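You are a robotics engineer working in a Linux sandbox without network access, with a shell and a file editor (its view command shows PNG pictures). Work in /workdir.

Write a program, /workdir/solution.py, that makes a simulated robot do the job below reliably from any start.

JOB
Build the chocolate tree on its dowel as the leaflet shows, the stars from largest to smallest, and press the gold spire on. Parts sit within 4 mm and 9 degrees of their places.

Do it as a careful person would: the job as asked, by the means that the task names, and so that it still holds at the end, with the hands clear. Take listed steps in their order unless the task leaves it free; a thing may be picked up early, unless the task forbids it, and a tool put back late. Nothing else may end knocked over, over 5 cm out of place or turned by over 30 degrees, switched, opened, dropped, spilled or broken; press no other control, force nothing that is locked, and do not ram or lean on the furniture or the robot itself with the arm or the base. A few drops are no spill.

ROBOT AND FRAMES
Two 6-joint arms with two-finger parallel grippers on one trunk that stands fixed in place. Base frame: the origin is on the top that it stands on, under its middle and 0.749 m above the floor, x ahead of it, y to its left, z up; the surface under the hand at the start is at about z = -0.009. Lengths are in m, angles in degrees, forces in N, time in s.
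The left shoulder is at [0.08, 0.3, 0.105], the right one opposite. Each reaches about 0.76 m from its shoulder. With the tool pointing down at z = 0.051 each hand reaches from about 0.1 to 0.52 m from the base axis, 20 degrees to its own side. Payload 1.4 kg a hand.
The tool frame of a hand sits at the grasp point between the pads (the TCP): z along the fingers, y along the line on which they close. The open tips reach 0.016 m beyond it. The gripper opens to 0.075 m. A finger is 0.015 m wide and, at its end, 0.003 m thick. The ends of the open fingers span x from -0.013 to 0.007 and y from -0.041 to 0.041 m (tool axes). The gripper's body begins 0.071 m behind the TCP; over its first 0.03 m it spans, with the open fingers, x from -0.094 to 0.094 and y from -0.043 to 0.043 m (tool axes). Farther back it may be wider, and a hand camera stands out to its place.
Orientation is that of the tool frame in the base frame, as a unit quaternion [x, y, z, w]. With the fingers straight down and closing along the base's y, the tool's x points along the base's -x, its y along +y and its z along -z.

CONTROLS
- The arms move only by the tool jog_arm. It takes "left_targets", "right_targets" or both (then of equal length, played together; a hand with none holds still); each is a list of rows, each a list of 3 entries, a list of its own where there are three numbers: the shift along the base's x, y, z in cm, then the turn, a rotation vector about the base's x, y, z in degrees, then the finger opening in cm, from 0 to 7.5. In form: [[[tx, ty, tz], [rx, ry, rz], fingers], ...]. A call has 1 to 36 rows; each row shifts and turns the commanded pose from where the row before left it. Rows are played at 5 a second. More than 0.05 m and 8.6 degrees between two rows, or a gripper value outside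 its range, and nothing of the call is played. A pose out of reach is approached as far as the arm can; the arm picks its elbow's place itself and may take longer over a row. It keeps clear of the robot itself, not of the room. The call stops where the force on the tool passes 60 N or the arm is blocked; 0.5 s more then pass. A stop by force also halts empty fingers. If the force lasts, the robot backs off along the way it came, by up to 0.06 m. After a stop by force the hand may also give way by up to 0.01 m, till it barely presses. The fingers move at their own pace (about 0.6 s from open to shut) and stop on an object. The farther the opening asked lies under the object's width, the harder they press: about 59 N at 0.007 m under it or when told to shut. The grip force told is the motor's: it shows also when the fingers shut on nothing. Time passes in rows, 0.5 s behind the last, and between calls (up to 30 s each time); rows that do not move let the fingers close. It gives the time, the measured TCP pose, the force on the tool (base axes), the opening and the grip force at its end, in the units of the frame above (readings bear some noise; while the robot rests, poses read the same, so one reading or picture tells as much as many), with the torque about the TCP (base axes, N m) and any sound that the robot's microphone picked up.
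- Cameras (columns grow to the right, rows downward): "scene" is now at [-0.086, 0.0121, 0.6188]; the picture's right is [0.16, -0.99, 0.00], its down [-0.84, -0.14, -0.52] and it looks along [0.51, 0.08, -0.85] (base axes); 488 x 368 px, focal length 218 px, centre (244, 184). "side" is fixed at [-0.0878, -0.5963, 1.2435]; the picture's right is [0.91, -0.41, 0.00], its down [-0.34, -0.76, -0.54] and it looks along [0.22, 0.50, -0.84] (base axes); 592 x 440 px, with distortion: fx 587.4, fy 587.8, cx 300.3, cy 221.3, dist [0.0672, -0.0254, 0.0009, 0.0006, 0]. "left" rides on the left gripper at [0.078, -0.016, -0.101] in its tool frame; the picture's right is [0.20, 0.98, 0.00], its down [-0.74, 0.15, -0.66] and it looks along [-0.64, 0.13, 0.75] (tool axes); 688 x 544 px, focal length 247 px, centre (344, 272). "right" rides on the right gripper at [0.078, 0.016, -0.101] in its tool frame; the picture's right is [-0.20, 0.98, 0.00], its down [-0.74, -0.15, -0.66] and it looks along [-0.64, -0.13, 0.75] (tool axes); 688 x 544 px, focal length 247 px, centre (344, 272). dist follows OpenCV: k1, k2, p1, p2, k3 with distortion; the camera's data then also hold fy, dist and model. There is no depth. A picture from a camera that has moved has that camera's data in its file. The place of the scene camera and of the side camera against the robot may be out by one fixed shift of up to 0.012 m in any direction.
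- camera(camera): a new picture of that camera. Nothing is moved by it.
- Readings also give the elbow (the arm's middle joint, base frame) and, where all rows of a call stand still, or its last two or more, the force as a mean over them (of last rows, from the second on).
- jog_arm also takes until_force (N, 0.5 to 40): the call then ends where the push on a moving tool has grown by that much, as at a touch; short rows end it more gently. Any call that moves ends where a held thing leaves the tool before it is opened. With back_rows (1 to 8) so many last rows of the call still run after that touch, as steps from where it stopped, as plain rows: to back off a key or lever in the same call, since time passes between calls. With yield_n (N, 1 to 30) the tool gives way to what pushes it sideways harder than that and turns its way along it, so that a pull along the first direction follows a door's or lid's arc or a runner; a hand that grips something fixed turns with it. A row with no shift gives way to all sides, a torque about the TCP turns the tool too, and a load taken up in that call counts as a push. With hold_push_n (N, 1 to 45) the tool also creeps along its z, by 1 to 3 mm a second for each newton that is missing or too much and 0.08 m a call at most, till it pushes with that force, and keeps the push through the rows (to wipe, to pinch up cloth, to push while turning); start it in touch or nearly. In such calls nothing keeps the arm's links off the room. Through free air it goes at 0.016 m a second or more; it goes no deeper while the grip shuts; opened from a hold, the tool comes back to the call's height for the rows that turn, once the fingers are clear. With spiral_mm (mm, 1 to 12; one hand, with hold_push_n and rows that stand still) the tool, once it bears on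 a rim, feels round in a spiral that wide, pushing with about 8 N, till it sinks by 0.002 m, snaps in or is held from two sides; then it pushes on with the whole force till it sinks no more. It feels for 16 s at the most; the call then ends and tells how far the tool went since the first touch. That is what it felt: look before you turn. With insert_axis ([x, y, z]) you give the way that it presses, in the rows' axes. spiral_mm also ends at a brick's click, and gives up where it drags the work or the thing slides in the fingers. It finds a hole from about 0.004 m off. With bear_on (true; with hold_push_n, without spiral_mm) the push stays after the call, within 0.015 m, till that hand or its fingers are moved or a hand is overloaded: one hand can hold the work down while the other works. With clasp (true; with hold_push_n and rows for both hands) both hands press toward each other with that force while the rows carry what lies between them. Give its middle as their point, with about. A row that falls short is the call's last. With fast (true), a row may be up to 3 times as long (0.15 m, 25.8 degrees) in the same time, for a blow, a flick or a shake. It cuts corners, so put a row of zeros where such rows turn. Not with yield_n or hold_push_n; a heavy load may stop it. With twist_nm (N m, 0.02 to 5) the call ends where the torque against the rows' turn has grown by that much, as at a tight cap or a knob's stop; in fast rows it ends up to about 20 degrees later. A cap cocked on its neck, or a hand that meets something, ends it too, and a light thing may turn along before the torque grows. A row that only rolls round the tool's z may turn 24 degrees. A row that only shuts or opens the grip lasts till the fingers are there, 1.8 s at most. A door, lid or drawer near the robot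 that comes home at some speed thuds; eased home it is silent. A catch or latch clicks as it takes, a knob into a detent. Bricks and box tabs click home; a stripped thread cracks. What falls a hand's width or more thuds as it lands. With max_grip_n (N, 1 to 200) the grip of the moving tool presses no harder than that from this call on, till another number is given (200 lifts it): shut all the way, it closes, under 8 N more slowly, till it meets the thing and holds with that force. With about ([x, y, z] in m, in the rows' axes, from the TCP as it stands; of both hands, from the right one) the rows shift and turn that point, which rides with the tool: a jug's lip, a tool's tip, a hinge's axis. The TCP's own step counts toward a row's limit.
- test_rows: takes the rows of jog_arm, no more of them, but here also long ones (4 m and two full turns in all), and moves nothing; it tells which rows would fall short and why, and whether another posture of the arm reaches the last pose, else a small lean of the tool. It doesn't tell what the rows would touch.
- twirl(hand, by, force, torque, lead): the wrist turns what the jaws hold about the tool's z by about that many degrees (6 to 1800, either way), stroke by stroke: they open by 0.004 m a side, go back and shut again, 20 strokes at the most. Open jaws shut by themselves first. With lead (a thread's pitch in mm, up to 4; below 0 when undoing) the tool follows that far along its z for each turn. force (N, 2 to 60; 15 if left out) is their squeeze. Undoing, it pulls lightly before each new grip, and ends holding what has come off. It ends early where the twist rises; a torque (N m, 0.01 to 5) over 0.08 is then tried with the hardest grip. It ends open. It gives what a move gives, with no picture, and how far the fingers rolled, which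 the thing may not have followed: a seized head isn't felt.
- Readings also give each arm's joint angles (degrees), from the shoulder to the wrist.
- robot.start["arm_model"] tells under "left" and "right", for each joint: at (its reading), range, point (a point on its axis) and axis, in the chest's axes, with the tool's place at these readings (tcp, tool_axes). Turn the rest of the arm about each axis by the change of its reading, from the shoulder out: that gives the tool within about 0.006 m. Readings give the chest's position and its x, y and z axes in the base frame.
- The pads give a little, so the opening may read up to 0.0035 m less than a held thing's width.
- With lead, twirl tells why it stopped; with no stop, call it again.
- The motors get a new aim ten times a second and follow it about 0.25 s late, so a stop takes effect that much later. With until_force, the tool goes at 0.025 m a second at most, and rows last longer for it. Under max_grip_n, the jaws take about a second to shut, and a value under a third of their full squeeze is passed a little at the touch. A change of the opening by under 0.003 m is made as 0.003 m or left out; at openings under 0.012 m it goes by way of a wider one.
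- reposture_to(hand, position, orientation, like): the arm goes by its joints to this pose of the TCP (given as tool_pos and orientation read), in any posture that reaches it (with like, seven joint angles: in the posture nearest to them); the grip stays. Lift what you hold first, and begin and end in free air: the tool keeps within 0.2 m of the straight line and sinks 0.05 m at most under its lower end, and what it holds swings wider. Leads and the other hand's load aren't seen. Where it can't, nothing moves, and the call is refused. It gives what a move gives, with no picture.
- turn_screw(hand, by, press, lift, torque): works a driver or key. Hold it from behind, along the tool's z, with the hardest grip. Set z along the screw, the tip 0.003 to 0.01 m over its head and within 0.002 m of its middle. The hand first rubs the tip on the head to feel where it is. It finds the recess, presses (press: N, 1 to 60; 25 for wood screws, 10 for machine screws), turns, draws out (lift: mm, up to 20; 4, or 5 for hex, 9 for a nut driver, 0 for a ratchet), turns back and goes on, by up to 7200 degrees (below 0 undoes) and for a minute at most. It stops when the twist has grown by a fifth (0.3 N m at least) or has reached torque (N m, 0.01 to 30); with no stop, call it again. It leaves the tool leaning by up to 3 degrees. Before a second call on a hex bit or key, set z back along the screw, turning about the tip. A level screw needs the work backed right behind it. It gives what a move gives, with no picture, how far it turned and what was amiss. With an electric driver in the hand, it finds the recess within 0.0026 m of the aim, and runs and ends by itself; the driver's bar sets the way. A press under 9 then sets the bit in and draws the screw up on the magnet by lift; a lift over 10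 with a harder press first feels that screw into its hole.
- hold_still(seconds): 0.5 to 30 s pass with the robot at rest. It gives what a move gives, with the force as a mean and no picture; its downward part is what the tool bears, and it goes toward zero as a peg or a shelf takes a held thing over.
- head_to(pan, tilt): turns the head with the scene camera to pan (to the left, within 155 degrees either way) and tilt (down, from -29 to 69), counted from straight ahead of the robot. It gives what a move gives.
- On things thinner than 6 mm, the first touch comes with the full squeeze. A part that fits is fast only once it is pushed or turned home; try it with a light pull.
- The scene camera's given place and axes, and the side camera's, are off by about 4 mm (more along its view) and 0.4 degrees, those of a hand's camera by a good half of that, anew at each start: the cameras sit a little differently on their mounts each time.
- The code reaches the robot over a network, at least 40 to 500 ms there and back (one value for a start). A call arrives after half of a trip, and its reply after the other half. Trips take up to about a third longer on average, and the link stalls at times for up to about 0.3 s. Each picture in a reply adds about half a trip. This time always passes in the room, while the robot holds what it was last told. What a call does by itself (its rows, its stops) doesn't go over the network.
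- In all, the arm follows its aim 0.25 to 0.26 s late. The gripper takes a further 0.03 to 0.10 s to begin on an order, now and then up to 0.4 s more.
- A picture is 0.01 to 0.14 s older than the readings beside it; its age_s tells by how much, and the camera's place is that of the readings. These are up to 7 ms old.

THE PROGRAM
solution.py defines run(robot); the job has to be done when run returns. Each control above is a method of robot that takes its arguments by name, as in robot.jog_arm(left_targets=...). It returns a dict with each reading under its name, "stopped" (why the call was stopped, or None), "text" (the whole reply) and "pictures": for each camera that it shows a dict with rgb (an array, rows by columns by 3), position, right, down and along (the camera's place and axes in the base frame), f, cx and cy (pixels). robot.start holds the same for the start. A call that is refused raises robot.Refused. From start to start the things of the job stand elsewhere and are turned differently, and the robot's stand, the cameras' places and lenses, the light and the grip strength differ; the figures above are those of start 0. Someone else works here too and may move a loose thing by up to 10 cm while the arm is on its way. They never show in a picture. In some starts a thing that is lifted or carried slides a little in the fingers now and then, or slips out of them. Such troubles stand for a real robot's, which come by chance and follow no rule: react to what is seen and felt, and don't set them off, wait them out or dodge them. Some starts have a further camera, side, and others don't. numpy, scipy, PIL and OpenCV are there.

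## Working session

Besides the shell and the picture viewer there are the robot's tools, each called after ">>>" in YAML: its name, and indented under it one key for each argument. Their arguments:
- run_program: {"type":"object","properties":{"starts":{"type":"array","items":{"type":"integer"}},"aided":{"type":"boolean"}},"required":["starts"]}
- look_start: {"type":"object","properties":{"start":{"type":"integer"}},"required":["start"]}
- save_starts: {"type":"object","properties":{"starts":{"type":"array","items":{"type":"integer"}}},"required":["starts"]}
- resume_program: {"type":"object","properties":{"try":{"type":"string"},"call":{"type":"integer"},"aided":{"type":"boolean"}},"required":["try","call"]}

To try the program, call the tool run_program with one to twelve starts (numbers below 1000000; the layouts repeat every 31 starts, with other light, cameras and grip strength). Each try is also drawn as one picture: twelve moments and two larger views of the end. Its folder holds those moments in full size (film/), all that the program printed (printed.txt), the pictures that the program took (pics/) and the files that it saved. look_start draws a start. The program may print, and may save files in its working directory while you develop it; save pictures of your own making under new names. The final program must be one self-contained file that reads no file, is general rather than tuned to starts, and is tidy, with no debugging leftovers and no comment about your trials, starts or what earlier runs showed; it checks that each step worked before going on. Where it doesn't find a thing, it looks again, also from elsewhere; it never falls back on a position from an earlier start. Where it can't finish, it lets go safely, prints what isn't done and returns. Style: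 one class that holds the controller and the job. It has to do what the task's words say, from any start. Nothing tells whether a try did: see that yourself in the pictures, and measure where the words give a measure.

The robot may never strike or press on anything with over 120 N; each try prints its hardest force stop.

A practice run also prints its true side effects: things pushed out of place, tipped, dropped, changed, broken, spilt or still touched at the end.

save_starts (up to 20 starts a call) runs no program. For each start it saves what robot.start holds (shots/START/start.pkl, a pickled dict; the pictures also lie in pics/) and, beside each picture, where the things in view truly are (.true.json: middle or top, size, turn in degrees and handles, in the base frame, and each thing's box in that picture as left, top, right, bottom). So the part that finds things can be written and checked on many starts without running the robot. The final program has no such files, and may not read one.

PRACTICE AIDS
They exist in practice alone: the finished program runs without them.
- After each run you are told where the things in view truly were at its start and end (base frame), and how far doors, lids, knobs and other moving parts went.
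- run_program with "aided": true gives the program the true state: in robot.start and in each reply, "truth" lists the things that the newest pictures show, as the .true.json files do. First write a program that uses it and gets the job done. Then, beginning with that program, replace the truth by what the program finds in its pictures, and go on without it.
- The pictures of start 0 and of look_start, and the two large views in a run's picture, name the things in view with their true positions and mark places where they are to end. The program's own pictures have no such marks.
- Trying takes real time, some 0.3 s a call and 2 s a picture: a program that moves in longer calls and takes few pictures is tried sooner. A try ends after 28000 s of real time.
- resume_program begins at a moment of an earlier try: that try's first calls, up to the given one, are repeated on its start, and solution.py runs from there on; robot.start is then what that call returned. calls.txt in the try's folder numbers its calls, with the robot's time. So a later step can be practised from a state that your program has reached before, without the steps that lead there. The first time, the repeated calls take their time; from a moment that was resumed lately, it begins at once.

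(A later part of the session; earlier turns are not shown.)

View /workdir/v/scenes.png

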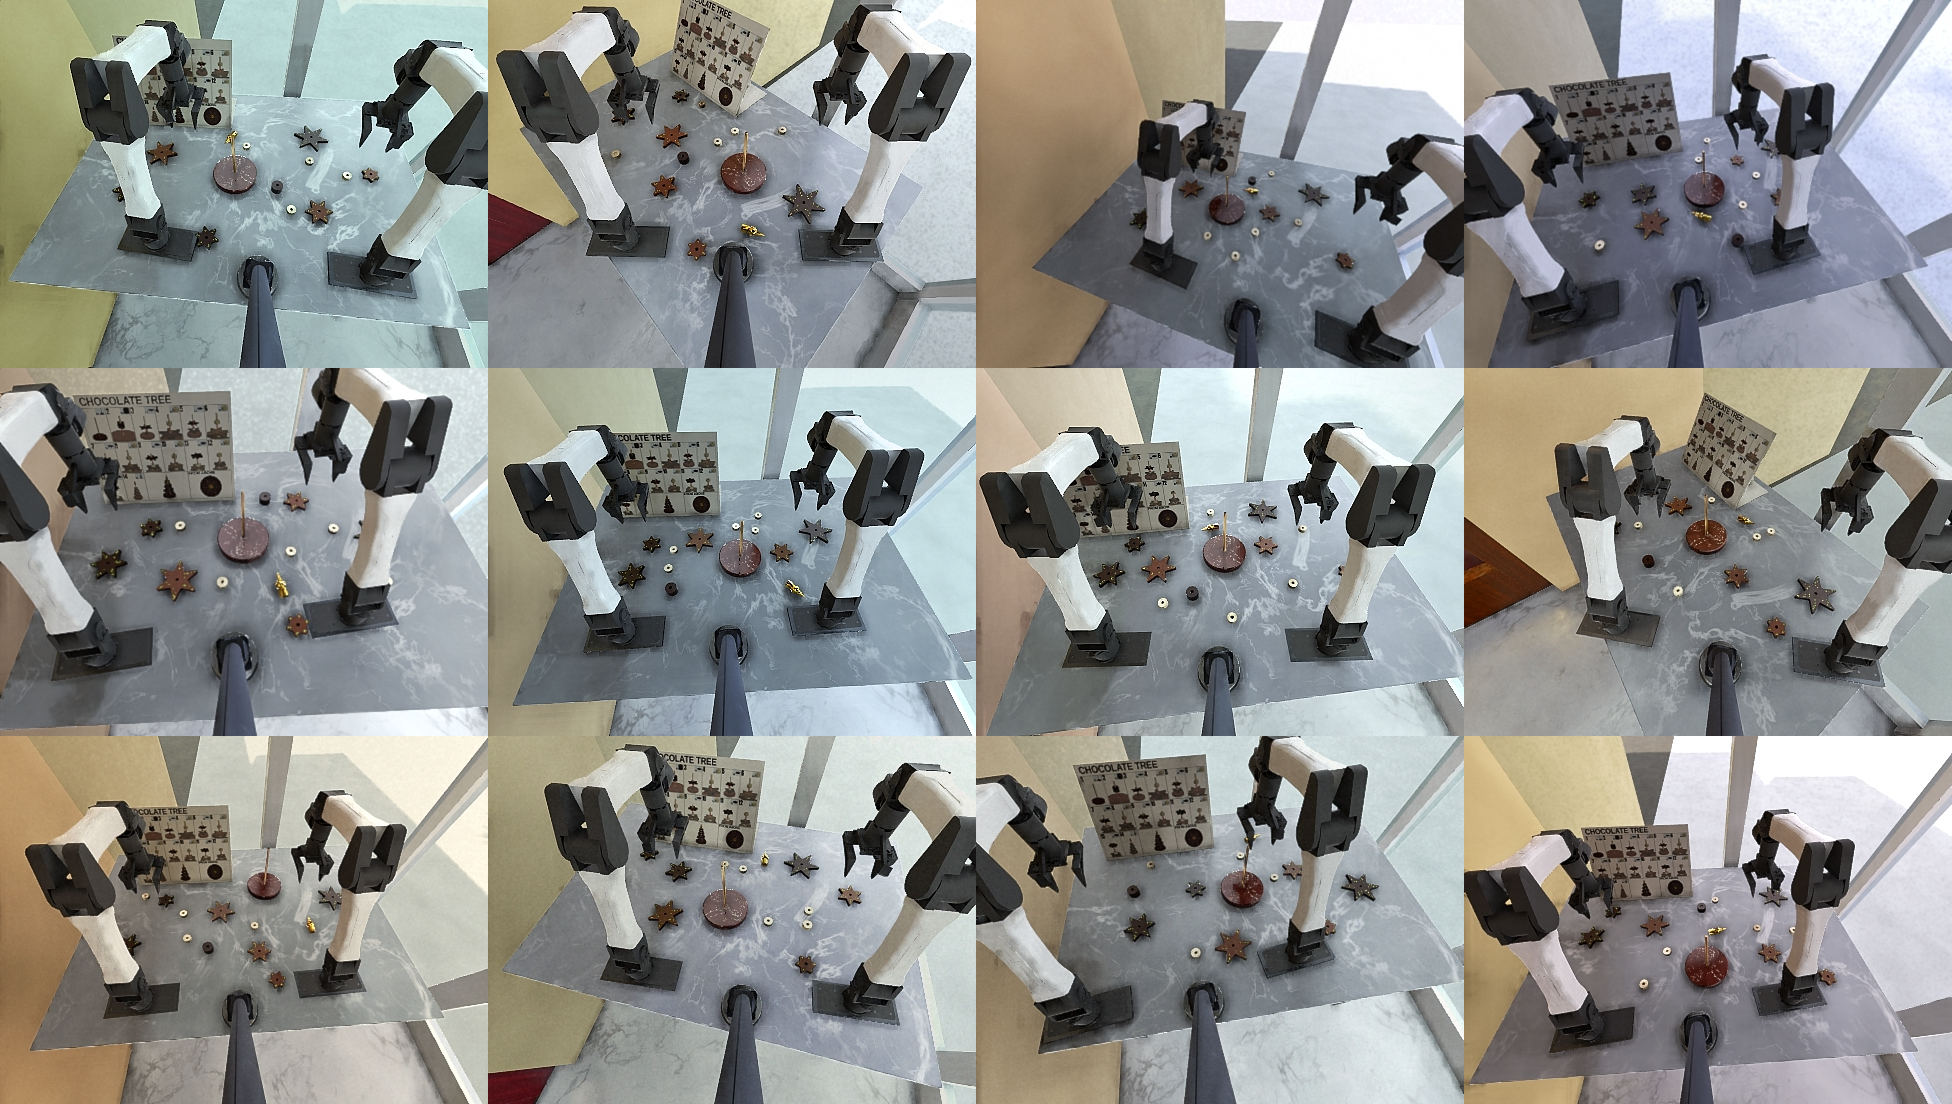

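>>> look_start:
  start: 4

```text
clock: 0.0
left_tool_pos: [0.3992, 0.2974, 0.1208]
left_orientation: [-0.002, 1.0, -0.003, 0.004]
left_contact_force: [-1.6, -0.2, -0.8]
left_moment: [-0.02, 0.03, -0.02]
left_finger_gap: 0.075
left_gripper_force: 0.1
left_joint angles: [0.3, 24.6, 0.0, 75.5, 79.6, 89.7, 0.4]
left_elbow: [0.19, 0.2989, 0.345]
right_tool_pos: [0.3989, -0.2971, 0.1308]
right_orientation: [0.003, 1.0, 0.003, 0.003]
right_contact_force: [-0.5, 0.3, 0.1]
right_moment: [0.02, -0.02, -0.04]
right_finger_gap: 0.075
right_gripper_force: 0.0
right_joint angles: [0.2, 24.8, 0.0, 72.9, 82.0, 89.7, 0.6]
right_elbow: [0.191, -0.2988, 0.345]
chest position: [-0.0, 0.0001, 0.1051]
chest axes: [[1.0, 0.0, 0.0], [0.0, 1.0, 0.0], [0.0, 0.0, 1.0]]
head pan, tilt: [-8.5, 59.4]
pictures: runs/003_start4/pics/000_scene.png, runs/003_start4/pics/000_right.png, runs/003_start4/pics/000_left.png, runs/003_start4/pics/000_side.png
```

```bash
cd /workdir; python3 -c "
import pickle,cv2,numpy as np
d=pickle.load(open(f'shots/4/start.pkl','rb'))
im=d['pictures']['scene']['rgb'][:,:,::-1]
cv2.imwrite('v/a.png',cv2.resize(im[10:150,70:250],None,fx=7,fy=7,interpolation=cv2.INTER_CUBIC))
"; sed -n 80,520p dev/lay.txt | awk '{print}' | grep -v START | python3 -c "
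import sys,re,numpy as np
P=[]
for l in sys.stdin:
    if 'leaflet' in l or 'foot' in l: continue
    m=re.findall(r'\[(.*?)\]',l); c=eval(m[0]); P.append(c); 
    t=l.split(']')[2].split()
    if int(t[1]) not in (0,88): print(l)
P=np.array(P);print(P.min(0),P.max(0))
"; grep -c star dev/lay.txt; grep -c ring dev/lay.txt;  grep -c trunk dev/lay.txt
```

```text
[ 0.046 -0.629 -0.004] [0.656 0.563 0.013]
186
155
31
```

View /workdir/v/a.png

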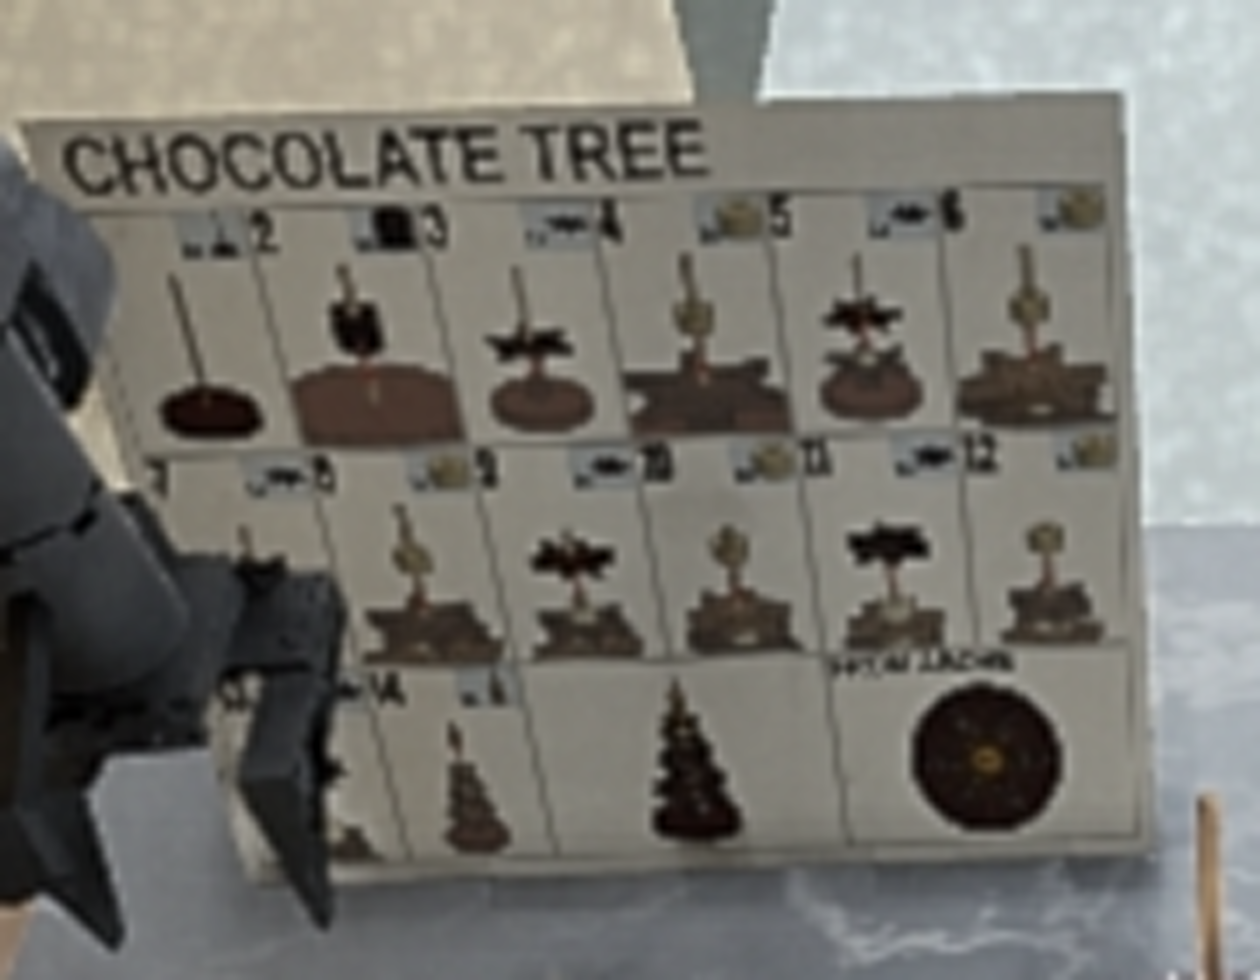

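View /workdir/runs/003_start4/pics/000_scene.png

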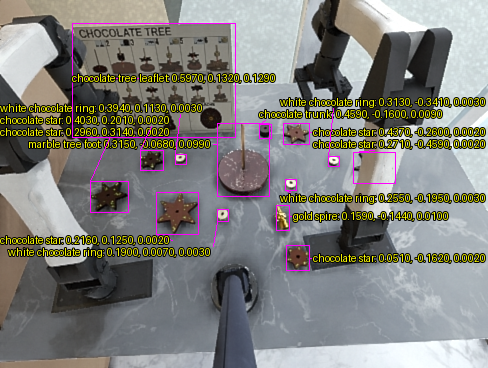

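View /workdir/runs/003_start4/pics/000_left.png

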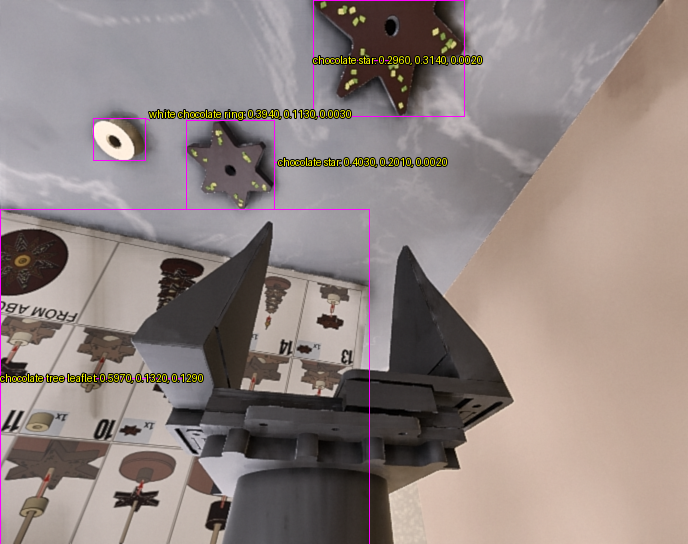

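```bash
cd /workdir; ls -R runs; python3 -c "
import pickle,cv2,numpy as np
ims=[]
for s in range(6):
    d=pickle.load(open(f'shots/{s+3}/start.pkl','rb'))
    ims.append(d['pictures']['right' if s%2 else 'left']['rgb'][:,:,::-1])
cv2.imwrite('v/a.png',np.vstack([np.hstack(ims[i*3:i*3+3]) for i in range(2)]))
"
```

```text
runs:
003_start4

runs/003_start4:
pics

runs/003_start4/pics:
000_left.json
000_left.png
000_right.json
000_right.png
000_scene.json
000_scene.png
000_side.json
000_side.png
```

View /workdir/v/a.png

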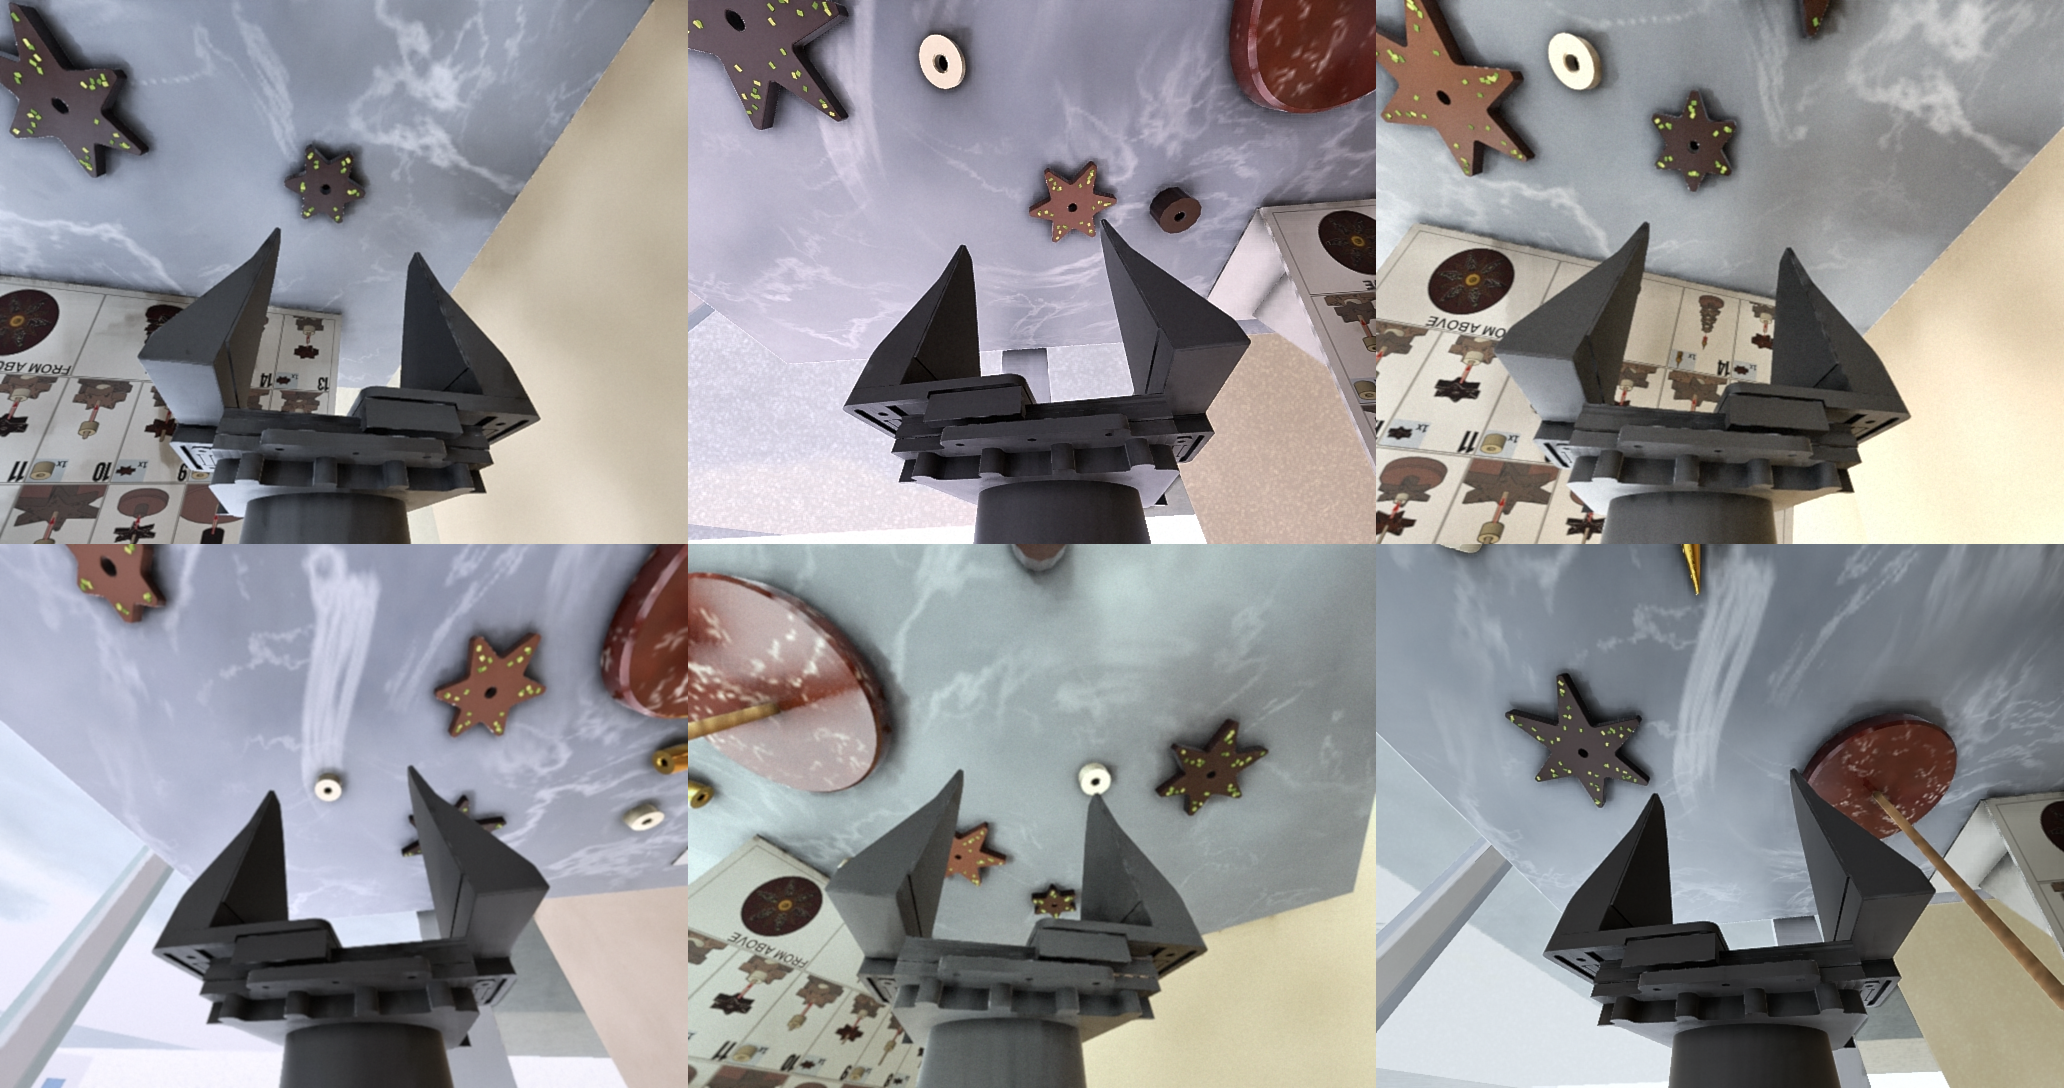

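```bash
cd /workdir; cat > dev/kin.py <<'E'
import numpy as np,pickle
from scipy.spatial.transform import Rotation as Rot
IDX=[0,1,3,4,5,6]
class Arm:
    def __init__(s,m,chest):
        s.at=np.radians(np.array(m['at'])[IDX]); s.rng=np.radians(np.array(m['range'])[IDX])
        s.pt=np.array(m['point'])[IDX]+chest; s.ax=np.array(m['axis'])[IDX]; s.ax/=np.linalg.norm(s.ax,axis=1)[:,None]
        s.tcp=np.array(m['tcp'])+chest; s.R=Rot.from_matrix(np.array(m['tool_axes']).T).as_matrix()
    def fk(s,q,full=False):
        R=np.eye(3);t=np.zeros(3);P=[];A=[]
        for i in range(6):
            P.append(R@s.pt[i]+t);A.append(R@s.ax[i])
            Ri=Rot.from_rotvec(s.ax[i]*(q[i]-s.at[i])).as_matrix()
            t=t+R@(s.pt[i]-Ri@s.pt[i]);R=R@Ri
        if full: return R@s.tcp+t,R@s.R,np.array(P),np.array(A)
        return R@s.tcp+t,R@s.R
E
python3 -c "
import sys;sys.path.insert(0,'dev')
from kin import *
np.set_printoptions(precision=4,suppress=True)
for st in [0,3,7]:
  d=pickle.load(open(f'shots/{st}/start.pkl','rb'))
  for h in ['left','right']:
    a=Arm(d['arm_model'][h],np.array(d['chest position']))
    p,R,P,A=a.fk(np.radians([0,0,90,90,90,0]),True)
    print(h,p,R.ravel());print(np.c_[P,A])
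"
```

```text
left [0.281  0.2998 0.1888] [-1.     -0.0001  0.     -0.0001  1.      0.     -0.      0.     -1.    ]
[[ 0.06    0.2998  0.0642  0.      0.     -1.    ]
 [ 0.08    0.2998  0.1051  0.      1.      0.    ]
 [ 0.0799  0.2997  0.3692  0.      1.     -0.    ]
 [ 0.3249  0.2998  0.4292  0.      1.      0.    ]
 [ 0.3645  0.2998  0.3551  1.     -0.      0.    ]
 [ 0.3249  0.2998  0.3199 -0.     -0.      1.    ]]
right [ 0.2811 -0.3002  0.1888] [-1.      0.     -0.      0.      1.     -0.0001  0.     -0.0001 -1.    ]
[[ 0.06   -0.3002  0.0642  0.      0.      1.    ]
 [ 0.08   -0.3002  0.1051 -0.0001  1.      0.    ]
 [ 0.08   -0.3002  0.3691 -0.0001  1.     -0.    ]
 [ 0.325  -0.3002  0.4291 -0.0001  1.      0.    ]
 [ 0.3645 -0.3002  0.3551 -1.     -0.0001 -0.0001]
 [ 0.3251 -0.3002  0.3198 -0.     -0.0001 -1.    ]]
left [0.2811 0.3002 0.1887] [-1.     -0.0001  0.     -0.0001  1.      0.0001 -0.      0.0001 -1.    ]
[[ 0.0601  0.3001  0.0641  0.      0.     -1.    ]
 [ 0.0801  0.3001  0.105  -0.      1.      0.    ]
 [ 0.0801  0.3001  0.369  -0.      1.     -0.    ]
 [ 0.3251  0.3001  0.4291 -0.      1.     -0.    ]
 [ 0.3646  0.3001  0.355   1.      0.     -0.    ]
 [ 0.3251  0.3001  0.3198  0.     -0.      1.    ]]
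right [ 0.2811 -0.2999  0.1887] [-1.      0.0001 -0.0001  0.0001  1.      0.      0.0001  0.     -1.    ]
[[ 0.0601 -0.2999  0.0641  0.      0.      1.    ]
 [ 0.0801 -0.2999  0.105  -0.      1.      0.    ]
 [ 0.08   -0.2999  0.369  -0.      1.      0.    ]
 [ 0.3251 -0.2999  0.429  -0.      1.      0.    ]
 [ 0.3646 -0.2999  0.355  -1.     -0.     -0.    ]
 [ 0.3251 -0.3     0.3197 -0.0001  0.     -1.    ]]
left [0.2811 0.3    0.1886] [-1.     -0.0002  0.0002 -0.0002  1.     -0.     -0.0002 -0.     -1.    ]
[[ 0.06    0.3     0.0639  0.      0.     -1.    ]
 [ 0.08    0.3     0.1048 -0.0001  1.      0.    ]
 [ 0.08    0.2999  0.3688 -0.0001  1.      0.    ]
 [ 0.325   0.3     0.4289 -0.0001  1.     -0.    ]
 [ 0.3645  0.3     0.3549  1.      0.0001  0.0001]
 [ 0.325   0.3     0.3196 -0.0001 -0.      1.    ]]
right [ 0.281  -0.3     0.1885] [-1.      0.0001  0.      0.0001  1.     -0.     -0.     -0.     -1.    ]
[[ 0.06   -0.3     0.0639  0.      0.      1.    ]
 [ 0.08   -0.3     0.1048 -0.      1.      0.    ]
 [ 0.08   -0.3     0.3689 -0.      1.     -0.    ]
 [ 0.325  -0.3     0.4288 -0.      1.     -0.    ]
 [ 0.3645 -0.3     0.3548 -1.     -0.      0.    ]
 [ 0.325  -0.3     0.3195 -0.     -0.     -1.    ]]
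```

```bash
cd /workdir; cat > dev/ik.py <<'E'
import numpy as np
LO=np.array([-148,-88,2,-88,2,-118.]);HI=np.array([173,118,175,88,178,118.])
def ik(side,p,R):
    """side +1 left, -1 right -> joints (deg) or None"""
    W=p-R@np.array([0.044,0,0.1663])
    dx,dy=W[0]-0.06,W[1]-0.3*side
    th=np.arctan2(dy,dx);u=np.array([np.cos(th),np.sin(th),0]);n=np.array([-u[1],u[0],0])
    z=R[:,2];P=np.arctan2(z@u,z[2])%(2*np.pi)
    r=np.hypot(dx,dy)-0.02-0.0741*np.sin(P);h=W[2]-0.105-0.0741*np.cos(P)
    L1,L2=0.264,0.25224
    c=(r*r+h*h-L1*L1-L2*L2)/(2*L1*L2)
    if abs(c)>1: return None
    e=np.arccos(c);j2=np.arctan2(r,h)-np.arctan2(L2*np.sin(e),L1+L2*c)
    j4=e+np.radians(13.76);j5=P-j2-j4
    lat=np.arcsin(np.clip(z@n,-1,1))
    x0=np.cos(P)*u-np.sin(P)*np.array([0,0,1.]); y0=np.cross(z,x0)
    roll=np.arctan2(R[:,0]@y0,R[:,0]@x0)
    return np.degrees([-side*th,j2,j4,j5,np.pi/2+side*lat,-side*roll])
def att(az,a):
    """az: heading (deg) from the camera towards the tips; a: tilt, + camera low"""
    az,a=np.radians([az,a]);f=np.array([np.cos(az),np.sin(az),0]);k=np.array([0,0,1.])
    z=np.sin(a)*f-np.cos(a)*k;x=-np.cos(a)*f-np.sin(a)*k
    return np.c_[x,np.cross(z,x),z]
def margin(q): return -99 if q is None else min((q-LO).min(),(HI-q).min())
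E
python3 -c "
import sys;sys.path.insert(0,'dev')
from kin import *
from ik import *
np.set_printoptions(precision=2,suppress=True,linewidth=200)
d=pickle.load(open(f'shots/0/start.pkl','rb'))
for h,sd in [('left',1),('right',-1)]:
    a=Arm(d['arm_model'][h],np.array(d['chest position']))
    for q in [[20,30,80,40,60,50],[-40,10,100,10,120,-80]]:
        print(q,ik(sd,*a.fk(np.radians(q))))
for zz,name in [((0.0,0.06),'pick'),((0.05,0.235),'place')]:
  print(name)
  for a in [-40,-30,-20,-10,0,10,20,30,40,50]:
    print('a',a)
    for r in [0.15,0.2,0.25,0.3,0.35,0.4,0.45,0.5,0.55,0.6,0.65,0.7]:
        s=''
        for az in range(-180,180,5):
            m=min(margin(ik(1,np.array([0.06+r,0.3,z]),att(az,a))) for z in zz)
            s+='#' if m>6 else '+' if m>1 else '.'
        if s.strip('.'): print('  ',r,s)
"
```

```text
[20, 30, 80, 40, 60, 50] [20.02 30.02 79.93 40.04 60.01 50.03]
[-40, 10, 100, 10, 120, -80] [-39.98   9.95 100.02  10.04 120.02 -79.98]
[20, 30, 80, 40, 60, 50] [19.97 29.99 79.96 40.07 59.99 49.97]
[-40, 10, 100, 10, 120, -80] [-40.02  10.02  99.93  10.05 119.98 -80.01]
pick
a -40
   0.15 ......++#####################+++++++++++++++#####################++.....
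   0.2 ......++##################++++.............++++##################++.....
   0.25 ........+###############++.....................++###############+.......
   0.3 .........+############++.........................++############+........
   0.35 ..........+##########+.............................+##########+.........
   0.4 ..........+########+.................................+########+.........
   0.45 ...........+######+...................................+######+..........
   0.5 ...........+#####.......................................#####+..........
   0.55 ...........+###...........................................###+..........
a -30
   0.15 ....+++###########################################################+++...
   0.2 .......+#########################+++++++#########################+......
   0.25 ........+###################++++.........++++###################+.......
   0.3 .........+###############++...................++###############+........
   0.35 ..........+############+.........................+############+.........
   0.4 ...........##########+.............................+##########..........
   0.45 ...........+#######...................................#######+..........
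   0.5 ...........+#####.......................................#####+..........
   0.55 ...........+##.............................................##+..........
a -20
   0.15 ......+###########################################################+.....
   0.2 ........+#######################################################+.......
   0.25 .........+#####################################################+........
   0.3 ..........+###################+++++++++++++###################+.........
   0.35 ..........+##############+++.................+++##############+.........
   0.4 ...........+##########++.........................++##########+..........
   0.45 ...........+#######+.................................+#######+..........
   0.5 ...........+####+.......................................+####+..........
   0.55 ............#...............................................#...........
a -10
   0.15 ........+#######################################################+.......
   0.2 .........+#####################################################+........
   0.25 ..........+###################################################+.........
   0.3 ...........+#################################################+..........
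   0.35 ...........+#################################################+..........
   0.4 ...........+##############+++...............+++##############+..........
   0.45 ............########++.............................++########...........
   0.5 ............+##++.......................................++##+...........
a 0
   0.15 ..........+###################################################+.........
   0.2 ...........+#################################################+..........
   0.25 ...........+#################################################+..........
   0.3 ............+###############################################+...........
   0.35 ............+###############################################+...........
   0.4 ............+###############################################+...........
   0.45 ............+###########+++++...............+++++###########+...........
   0.5 ............++.............................................++...........
a 10
   0.15 ............+###############################################+...........
   0.2 ............+###############################################+...........
   0.25 .............+#############################################+............
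   0.3 .............+#############################################+............
   0.35 .............+#############################################+............
   0.4 .............+#############################################+............
   0.45 .............+#############################################+............
a 20
   0.15 ..............+###########################################+.............
   0.2 ..............+###########################################+.............
   0.25 ..............+###########################################+.............
   0.3 ..............+###########################################+.............
   0.35 ..............+###########################################+.............
   0.4 ..............+###########################################+.............
   0.45 ...............++#######################################++..............
   0.5 .....................++###########################++....................
a 30
   0.15 .................+#####################################+................
   0.2 ................+#######################################+...............
   0.25 ................+#######################################+...............
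   0.3 ...............+#########################################+..............
   0.35 ...............+#########################################+..............
   0.4 ...............+#########################################+..............
   0.45 .................+#####################################+................
   0.5 ....................+###############################+...................
   0.55 ..........................#####################.........................
a 40
   0.15 ....................+#############+++++#############+...................
   0.2 ..................+###################################+.................
   0.25 .................+#####################################+................
   0.3 .................+#####################################+................
   0.35 ................+#######################################+...............
   0.4 .................+#####################################+................
   0.45 ..................+###################################+.................
   0.5 ....................+###############################+...................
   0.55 ........................#########################.......................
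   0.6 .............................###############............................
a 50
   0.15 .......................+######++++.....++++######+......................
   0.2 ....................+##########++++...++++##########+...................
   0.25 ...................+#################################+..................
   0.3 ...................###################################..................
   0.35 ..................+###################################+.................
   0.4 ..................+###################################+.................
   0.45 ...................+#################################+..................
   0.5 ....................+###############################+...................
   0.55 .......................###########################......................
   0.6 ..........................#####################.........................
   0.65 ...............................###########..............................
place
a -40
   0.2 ......++.........................................................++.....
   0.25 ........+#++.................................................++#+.......
   0.3 .........+##+...............................................+##+........
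   0.35 ..........+##+.............................................+##+.........
   0.4 ..........+##+.............................................+##+.........
   0.45 ...........+#...............................................#+..........
   0.5 ...........+.................................................+..........
a -30
   0.25 ........+++...................................................+++.......
   0.3 .........+#++...............................................++#+........
   0.35 ..........+#+...............................................+#+.........
   0.4 ...........++...............................................++..........
   0.45 ...........+.................................................+..........
a -20
   0.35 ..........+...................................................+.........
a -10
a 0
a 10
a 20
   0.2 ...............................+++++++++++..............................
   0.25 .............................+++++++++++++++............................
   0.3 ............................++++++#####++++++...........................
   0.35 ..............................+++++++++++++.............................
a 30
   0.15 ...............................+++++++++++..............................
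   0.2 ...........................+++#############+++..........................
   0.25 ..........................++#################++.........................
   0.3 .........................++###################++........................
   0.35 .........................++###################++........................
   0.4 ...........................+#################+..........................
   0.45 ...............................+#########+..............................
a 40
   0.15 ..............................+###########+.............................
   0.2 ...........................+#################+..........................
   0.25 .........................+#####################+........................
   0.3 ........................+#######################+.......................
   0.35 ........................+#######################+.......................
   0.4 ........................+#######################+.......................
   0.45 ..........................+###################+.........................
   0.5 ..............................#############.............................
a 50
   0.15 ..............................+###########+.............................
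   0.2 ...........................+#################+..........................
   0.25 .........................+#####################+........................
   0.3 ........................#########################.......................
   0.35 .......................+#########################+......................
   0.4 .......................+#########################+......................
   0.45 ........................+#######################+.......................
   0.5 ..........................#####################.........................
   0.55 ..............................#############.............................
```

```bash
cd /workdir; cat > dev/base.py <<'E'
import numpy as np, pickle, cv2
from scipy.spatial.transform import Rotation as Rot
np.set_printoptions(precision=4,suppress=True,linewidth=200)
SIDE={'left':1,'right':-1}
E
tail -n +2 dev/ik.py >> dev/base.py; cat >> dev/base.py <<'E'
def fk(side,q):
    th=-side*np.radians(q[0]);j2,j4,j5=np.radians(q[1:4]);lat=side*np.radians(q[4]-90);roll=-side*np.radians(q[5])
    u=np.array([np.cos(th),np.sin(th),0]);n=np.array([-u[1],u[0],0]);k=np.array([0,0,1.])
    D=lambda t:np.sin(t)*u+np.cos(t)*k
    P=j2+j4+j5
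    W=np.array([0.06,0.3*side,0.105])+0.02*u+0.264*D(j2)+0.25224*D(j2+j4-np.radians(13.76))+0.0741*D(P)
    z=np.cos(lat)*D(P)+np.sin(lat)*n;x0=D(P+np.pi/2);x=np.cos(roll)*x0+np.sin(roll)*np.cross(z,x0)
    R=np.c_[x,np.cross(z,x),z]
    return W+R@np.array([0.044,0,0.1663]),R
class Ex:
    def __init__(s,robot):
        s.r=robot;s.log=[('start',{},robot.start)];s.last=robot.start
        s.cmd={h:s.pose(h) for h in SIDE};s.gap={h:robot.start[h+'_finger_gap']*100 for h in SIDE}
    def pose(s,h):
        return np.array(s.last[h+'_tool_pos']),Rot.from_quat(s.last[h+'_orientation']).as_matrix()
    def call(s,name,**k):
        r=getattr(s.r,name)(**k);s.log.append((name,k,r))
        if 'left_tool_pos' in r: s.last=r
        return r
    def save(s): pickle.dump(s.log,open('log.pkl','wb'))
    def rows(s,h,poses,gap=None,**k):
        if gap is not None: s.gap[h]=gap
        rows=[];p0,R0=s.cmd[h]
        for p,R in poses:
            rows.append([list((p-p0)*100),list(np.degrees(Rot.from_matrix(R@R0.T).as_rotvec())),s.gap[h]]);p0,R0=p,R
        s.cmd[h]=(p0,R0)
        for i in range(0,len(rows),36):
            r=s.call('jog_arm',**{h+'_targets':rows[i:i+36]},**k)
            if r['stopped']: print('STOPPED',r['stopped'])
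        return r
    def line(s,h,p,R,gap=None,step=0.03,rest=1,**k):
        p0,R0=s.cmd[h];p=np.array(p,float);rv=Rot.from_matrix(R@R0.T).as_rotvec()
        n=int(max(1,np.ceil(np.linalg.norm(p-p0)/step),np.ceil(np.degrees(np.linalg.norm(rv))/7)))
        ps=[(p0+(p-p0)*t,Rot.from_rotvec(rv*t).as_matrix()@R0) for t in np.arange(1,n+1)/n]
        return s.rows(h,ps+[ps[-1]]*rest,gap,**k)
    def joint(s,h,p,R,gap=None,**k):
        q0=ik(SIDE[h],*s.cmd[h]);q1=ik(SIDE[h],np.array(p,float),R)
        assert margin(q1)>0,(p,q1)
        n=int(max(2,np.ceil(np.abs(q1-q0).sum()/6)))
        ps=[fk(SIDE[h],q0+(q1-q0)*t) for t in np.arange(1,n+1)/n]
        return s.rows(h,ps+[ps[-1]],gap,**k)
    def err(s,h,tag=''):
        p,R=s.pose(h);c,C=s.cmd[h]
        print(tag,h,'t %.1f'%s.last['clock'],'p',p,'dp mm',np.round((p-c)*1e3,1),'dR',np.round(np.degrees(Rot.from_matrix(R@C.T).as_rotvec()),1),'F',s.last[h+'_contact_force'],'gap',s.last[h+'_finger_gap'],s.last[h+'_gripper_force'])
E
cat dev/base.py > solution.py; cat >> solution.py <<'E'
def run(robot):
    e=Ex(robot)
    try:
        print(robot.start['truth'])
        for p,az,a in [((0.42,0.2,0.22),0,40),((0.47,0.3,0.22),0,40),((0.47,0.1,0.22),0,40),((0.50,0.05,0.07),0,25),((0.50,0.07,0.13),0,50),((0.50,0.15,0.14),0,50),((0.50,0.3,0.15),0,50),((0.53,0.2,0.27),0,55)]:
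            r=e.joint('left',p,att(az,a));e.err('left');print(list(r['pictures']) if 'pictures' in r else None)
            r=e.call('camera',camera='left')
        print(r['text']);print(e.log[-2][2]['text']);print({k:v for k,v in r.items() if k not in('pictures','truth')})
        e.joint('left',(0.33,0.25,0.3),att(0,45))
        e.joint('left',(0.30,0.12,0.2),att(-30,45))
        e.joint('right',(0.25,-0.25,0.3),att(20,45))
        for p,az,a in [((0.27,-0.03,0.27),70,50),((0.30,-0.0,0.3),70,60)]:
            r=e.joint('right',p,att(az,a));e.err('right');e.call('camera',camera='right')
        for az,a in [(-60,60),(20,45),(0,70)]:
            e.joint('left',(0.33,0.12,0.24),att(az,a));e.err('left');e.call('camera',camera='right');e.call('camera',camera='left')
    finally: e.save()
E
python3 -c "
import sys;sys.path.insert(0,'dev')
from base import *
for sd in(1,-1):print(ik(sd,*fk(sd,[20,30,80,40,60,50])))
for p,az,a in [((0.42,0.2,0.22),0,40),((0.47,0.3,0.22),0,40),((0.47,0.1,0.22),0,40),((0.50,0.05,0.07),0,25),((0.50,0.07,0.13),0,50),((0.50,0.15,0.14),0,50),((0.50,0.3,0.15),0,50),((0.53,0.2,0.27),0,55),((0.33,0.25,0.3),0,45),((0.30,0.12,0.2),-30,45),((0.33,0.12,0.24),-60,60),((0.33,0.12,0.24),20,45),((0.33,0.12,0.24),0,70)]: print(ik(1,np.array(p),att(az,a)))
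for p,az,a in [((0.25,-0.25,0.3),20,45),((0.27,-0.03,0.27),70,50),((0.30,-0.0,0.3),70,60)]: print(ik(-1,np.array(p),att(az,a)))
"
```

```text
[20. 30. 80. 40. 60. 50.]
[20. 30. 80. 40. 60. 50.]
[ 19.2217  -1.3114  90.1796  52.7413 102.2174  14.9541]
[-0.      5.5142 83.3922 51.0935 90.     -0.    ]
[ 30.7021  19.938   64.7089  59.5431 109.159   24.4599]
[ 31.3981  43.1157  58.2704  56.9101 102.7194  28.9501]
[ 34.0078  19.6409  91.0239  24.6834 115.3694  23.446 ]
[ 23.7507  10.4461 101.0489  21.0178 107.9707  15.7932]
[ -0.       2.9802 107.7044  19.3154  90.      -0.    ]
[ 15.5647  11.8163  73.0712  41.1245 102.6973   9.0772]
[ 15.2403 -18.9947  86.9951  68.0251 100.7122  10.9045]
[ 39.6354 -23.2135 114.6479  43.9726  96.7972   6.8455]
[ 19.578  -22.9039 113.4065  36.6736  55.8375 -23.0674]
[ 47.9952   0.0119  83.0643  76.3836 130.9649  60.2513]
[ 54.4188 -24.9923 121.1796  25.84   139.8398  25.5506]
[ 10.6371 -32.879   92.7908  75.4724  83.3943  -6.6501]
[ 45.1241 -12.5046  93.3583  51.9125  71.2015 -16.5964]
[ 43.0698  -9.5855  90.9216  41.59    66.9068 -14.2515]
```

>>> run_program:
  starts: [8]
  aided: true

```text
start 8: the program crashed; ended at 0 s after 1 calls; force stops 0; side effects: none; picture: runs/004_start8/film.png
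truly, at the start (base frame, m): marble tree foot middle [0.493, -0.149, 0.102], turned -22.0 degrees; chocolate trunk middle [0.212, 0.097, 0.012], turned -54.0 degrees; chocolate star middle [0.399, -0.431, 0.005], turned -133.0 degrees; white chocolate ring middle [0.259, 0.174, 0.006], turned 57.0 degrees; chocolate star middle [0.373, 0.047, 0.005], turned -101.0 degrees; white chocolate ring middle [0.374, 0.197, 0.006], turned 178.0 degrees; chocolate star middle [0.252, 0.392, 0.005], turned 38.0 degrees; white chocolate ring middle [0.248, -0.436, 0.006], turned 70.0 degrees; chocolate star middle [0.184, -0.084, 0.005], turned 85.0 degrees; white chocolate ring middle [0.29, -0.081, 0.006], turned -101.0 degrees; chocolate star middle [0.454, 0.277, 0.005], turned 65.0 degrees; white chocolate ring middle [0.483, 0.366, 0.006], turned 83.0 degrees; chocolate star middle [0.078, -0.129, 0.005], turned 34.0 degrees; gold spire middle [0.274, -0.295, 0.012], turned 178.0 degrees; chocolate tree leaflet middle [0.645, 0.195, 0.132], turned -93.0 degrees
truly, at the end (base frame, m): marble tree foot middle [0.493, -0.149, 0.102], turned -22.0 degrees; chocolate trunk middle [0.212, 0.097, 0.012], turned -54.0 degrees; chocolate star middle [0.399, -0.431, 0.005], turned -133.0 degrees; white chocolate ring middle [0.259, 0.174, 0.006], turned 57.0 degrees; chocolate star middle [0.373, 0.047, 0.005], turned -101.0 degrees; white chocolate ring middle [0.374, 0.197, 0.006], turned 178.0 degrees; chocolate star middle [0.252, 0.392, 0.005], turned 38.0 degrees; white chocolate ring middle [0.248, -0.436, 0.006], turned 70.0 degrees; chocolate star middle [0.184, -0.084, 0.005], turned 85.0 degrees; white chocolate ring middle [0.29, -0.081, 0.006], turned -101.0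 degrees; chocolate star middle [0.454, 0.277, 0.005], turned 65.0 degrees; white chocolate ring middle [0.483, 0.366, 0.006], turned 83.0 degrees; chocolate star middle [0.078, -0.129, 0.005], turned 34.0 degrees; gold spire middle [0.274, -0.295, 0.012], turned 178.0 degrees; chocolate tree leaflet middle [0.645, 0.195, 0.132], turned -93.0 degrees
 -101.0, 'tilt': 0, 'foot_top_z': [-0.001, 0.011]}, {'name': 'white chocolate ring', 'centre': [0.374, 0.197, 0.006], 'size': [0.028, 0.028, 0.014], 'yaw': 178.0, 'tilt': 0, 'foot_top_z': [-0.001, 0.013]}, {'name': 'chocolate star', 'centre': [0.252, 0.392, 0.005], 'size': [0.1, 0.089, 0.012], 'yaw': 38.0, 'tilt': 0, 'foot_top_z': [-0.001, 0.011]}, {'name': 'white chocolate ring', 'centre': [0.248, -0.436, 0.006], 'size': [0.028, 0.028, 0.014], 'yaw': 70.0, 'tilt': 0, 'foot_top_z': [-0.001, 0.013]}, {'name': 'chocolate star', 'centre': [0.184, -0.084, 0.005], 'size': [0.086, 0.077, 0.012], 'yaw': 85.0, 'tilt': 0, 'foot_top_z': [-0.001, 0.011]}, {'name': 'white chocolate ring', 'centre': [0.29, -0.081, 0.006], 'size': [0.028, 0.028, 0.014], 'yaw': -101.0, 'tilt': 0, 'foot_top_z': [-0.001, 0.013]}, {'name': 'chocolate star', 'centre': [0.454, 0.277, 0.005], 'size': [0.072, 0.065, 0.012], 'yaw': 65.0, 'tilt': 0, 'foot_top_z': [-0.001, 0.011]}, {'name': 'white chocolate ring', 'centre': [0.483, 0.366, 0.006], 'size': [0.028, 0.028, 0.014], 'yaw': 83.0, 'tilt': 0, 'foot_top_z': [-0.001, 0.013]}, {'name': 'chocolate star', 'centre': [0.078, -0.129, 0.005], 'size': [0.058, 0.052, 0.012], 'yaw': 34.0, 'tilt': 0, 'foot_top_z': [-0.001, 0.011]}, {'name': 'gold spire', 'centre': [0.274, -0.295, 0.012], 'size': [0.027, 0.027, 0.068], 'yaw': 178.0, 'tilt': 88, 'foot_top_z': [-0.002, 0.027]}, {'name': 'chocolate tree leaflet', 'centre': [0.645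, 0.195, 0.132], 'size': [0.42, 0.193, 0.265], 'yaw': -93.0, 'tilt': 0, 'foot_top_z': [-0.001, 0.264]}]
Traceback (most recent call last):
  File "solution.py", line 77, in run
    r=e.joint('left',p,att(az,a));e.err('left');print(list(r['pictures']) if 'pictures' in r else None)
  File "solution.py", line 68, in joint
    return s.rows(h,ps+[ps[-1]],gap,**k)
           ~~~~~~^^^^^^^^^^^^^^^^^^^^^^^
  File "solution.py", line 55, in rows
    r=s.call('jog_arm',**{h+'_targets':rows[i:i+36]},**k)
  File "solution.py", line 44, in call
    r=getattr(s.r,name)(**k);s.log.append((name,k,r))
Refused: 7.51 is not a number from 0 to 7.5
```

```bash
cd /workdir; sed -i "s/s.gap={h:robot.start\[h+'_finger_gap'\]\*100 for h in SIDE}/s.gap={h:min(7.5,robot.start[h+'_finger_gap']*100) for h in SIDE}/" dev/base.py solution.py; sed -i "/print(robot.start\['truth'\])/d" solution.py
```

```text
(no output)
```

>>> run_program:
  starts: [8]
  aided: true

```text
start 8: the program ran to its end; ended at 79 s after 33 calls; force stops 0; side effects: none; picture: runs/005_start8/film.png
truly, at the start (base frame, m): marble tree foot middle [0.493, -0.149, 0.102], turned -22.0 degrees; chocolate trunk middle [0.212, 0.097, 0.012], turned -54.0 degrees; chocolate star middle [0.399, -0.431, 0.005], turned -133.0 degrees; white chocolate ring middle [0.259, 0.174, 0.006], turned 57.0 degrees; chocolate star middle [0.373, 0.047, 0.005], turned -101.0 degrees; white chocolate ring middle [0.374, 0.197, 0.006], turned 178.0 degrees; chocolate star middle [0.252, 0.392, 0.005], turned 38.0 degrees; white chocolate ring middle [0.248, -0.436, 0.006], turned 70.0 degrees; chocolate star middle [0.184, -0.084, 0.005], turned 85.0 degrees; white chocolate ring middle [0.29, -0.081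, 0.006], turned -101.0 degrees; chocolate star middle [0.454, 0.277, 0.005], turned 65.0 degrees; white chocolate ring middle [0.483, 0.366, 0.006], turned 83.0 degrees; chocolate star middle [0.078, -0.129, 0.005], turned 34.0 degrees; gold spire middle [0.274, -0.295, 0.012], turned 178.0 degrees; chocolate tree leaflet middle [0.645, 0.195, 0.132], turned -93.0 degrees
truly, at the end (base frame, m): marble tree foot middle [0.493, -0.149, 0.102], turned -22.0 degrees; chocolate trunk middle [0.212, 0.097, 0.012], turned -54.0 degrees; chocolate star middle [0.399, -0.431, 0.005], turned -133.0 degrees; white chocolate ring middle [0.259, 0.174, 0.006], turned 57.0 degrees; chocolate star middle [0.373, 0.047, 0.005], turned -101.0 degrees; white chocolate ring middle [0.374, 0.197, 0.006], turned 178.0 degrees; chocolate star middle [0.252, 0.392, 0.005], turned 38.0 degrees; white chocolate ring middle [0.248, -0.436, 0.006], turned 70.0 degrees; chocolate star middle [0.184, -0.084, 0.005], turned 85.0 degrees; white chocolate ring middle [0.29, -0.081, 0.006], turned -101.0 degrees; chocolate star middle [0.454, 0.277, 0.005], turned 65.0 degrees; white chocolate ring middle [0.483, 0.366, 0.006], turned 83.0 degrees; chocolate star middle [0.078, -0.129, 0.005], turned 34.0 degrees; gold spire middle [0.274, -0.295, 0.012], turned 178.0 degrees; chocolate tree leaflet middle [0.645, 0.195, 0.132], turned -93.0 degrees
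 left t 4.9 p [0.4201 0.1999 0.2186] dp mm [ 0.1 -0.1 -1.4] dR [ 0.1  0.4 -0.3] F [4.3, -1.3, 3.7] gap 0.0751 0.0
[]
 left t 8.5 p [0.4677 0.3002 0.2197] dp mm [-2.3  0.2 -0.3] dR [0.1 0.2 0.3] F [3.3, 0.6, 3.5] gap 0.0751 0.0
[]
 left t 13.8 p [0.4703 0.0997 0.2214] dp mm [ 0.3 -0.3  1.4] dR [-0.1 -0.2 -0.3] F [-4.9, 3.9, -4.2] gap 0.0751 0.0
[]
 left t 16.9 p [0.4995 0.0502 0.0709] dp mm [-0.5  0.2  0.9] dR [ 0.5 -0.1 -0. ] F [-7.8, 5.4, -2.6] gap 0.0751 0.0
[]
 left t 22.1 p [0.4994 0.0702 0.1278] dp mm [-0.6  0.2 -2.2] dR [-0.1  0.5 -0.4] F [4.7, -3.8, 0.7] gap 0.0751 0.2
[]
 left t 25.3 p [0.4991 0.1511 0.1386] dp mm [-0.9  1.1 -1.4] dR [ 0.3  0.3 -0. ] F [5.2, -2.0, 1.5] gap 0.0751 0.0
[]
 left t 29.2 p [0.4996 0.3006 0.1496] dp mm [-0.4  0.6 -0.4] dR [-0.   0.5  0.4] F [4.8, 0.0, 0.8] gap 0.0751 0.0
[]
 left t 34.2 p [0.5309 0.1992 0.2713] dp mm [ 0.9 -0.8  1.3] dR [-0.2 -0.2 -0.2] F [0.1, 1.2, -0.5] gap 0.0751 0.1
[]
taken
clock: 34.2
left_tool_pos: [0.5309, 0.1992, 0.2713]
left_orientation: [0.001, 0.886, -0.002, 0.463]
left_contact_force: [0.1, 1.2, -0.5]
left_moment: [-0.03, -0.05, -0.07]
left_finger_gap: 0.0751
left_gripper_force: 0.1
left_joint angles: [15.5, 11.9, 0.0, 72.8, 41.0, 102.4, 9.0]
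left_elbow: [0.132, 0.2799, 0.3629]
right_tool_pos: [0.3997, -0.297, 0.1308]
right_orientation: [0.002, 1.0, 0.003, 0.004]
right_contact_force: [0.2, -0.3, 0.8]
right_moment: [-0.02, 0.03, -0.01]
right_finger_gap: 0.0751
right_gripper_force: 0.1
right_joint angles: [0.3, 24.8, 0.0, 72.8, 81.9, 89.7, 0.5]
right_elbow: [0.1912, -0.299, 0.3451]
left joints allow a turn about the tool's z of: [130.0, -110.0]
chest position: [0.0002, 0.0, 0.105]
chest axes: [[1.0, 0.0, 0.0], [0.0, 1.0, 0.0], [0.0, 0.0, 1.0]]
head pan, tilt: [-5.6, 56.3]
{'stopped': None, 'text': 'taken', 'taken': ''}
 right t 51.3 p [ 0.269  -0.0318  0.27  ] dp mm [-1.  -1.8  0. ] dR [-0.4  0.3 -0.7] F [-1.0, -1.2, -2.1] gap 0.0751 0.1
 right t 53.7 p [ 0.2993 -0.0006  0.2999] dp mm [-0.7 -0.6 -0.1] dR [-0.3 -0.2 -0.2] F [-0.7, -0.4, -3.1] gap 0.0751 0.0
 left t 58.5 p [0.3299 0.1205 0.2396] dp mm [-0.1  0.5 -0.4] dR [0.1 0.2 0.3] F [-0.5, -1.2, 2.7] gap 0.0751 0.1
 left t 70.4 p [0.3292 0.1191 0.2393] dp mm [-0.8 -0.9 -0.7] dR [-0.4  0.3 -0.5] F [-0.2, 3.4, -3.0] gap 0.0751 0.0
 left t 77.8 p [0.3292 0.1192 0.2399] dp mm [-0.8 -0.8 -0.1] dR [ 0.2  0.5 -0.3] F [1.8, -2.8, 2.1] gap 0.0751 0.0
```

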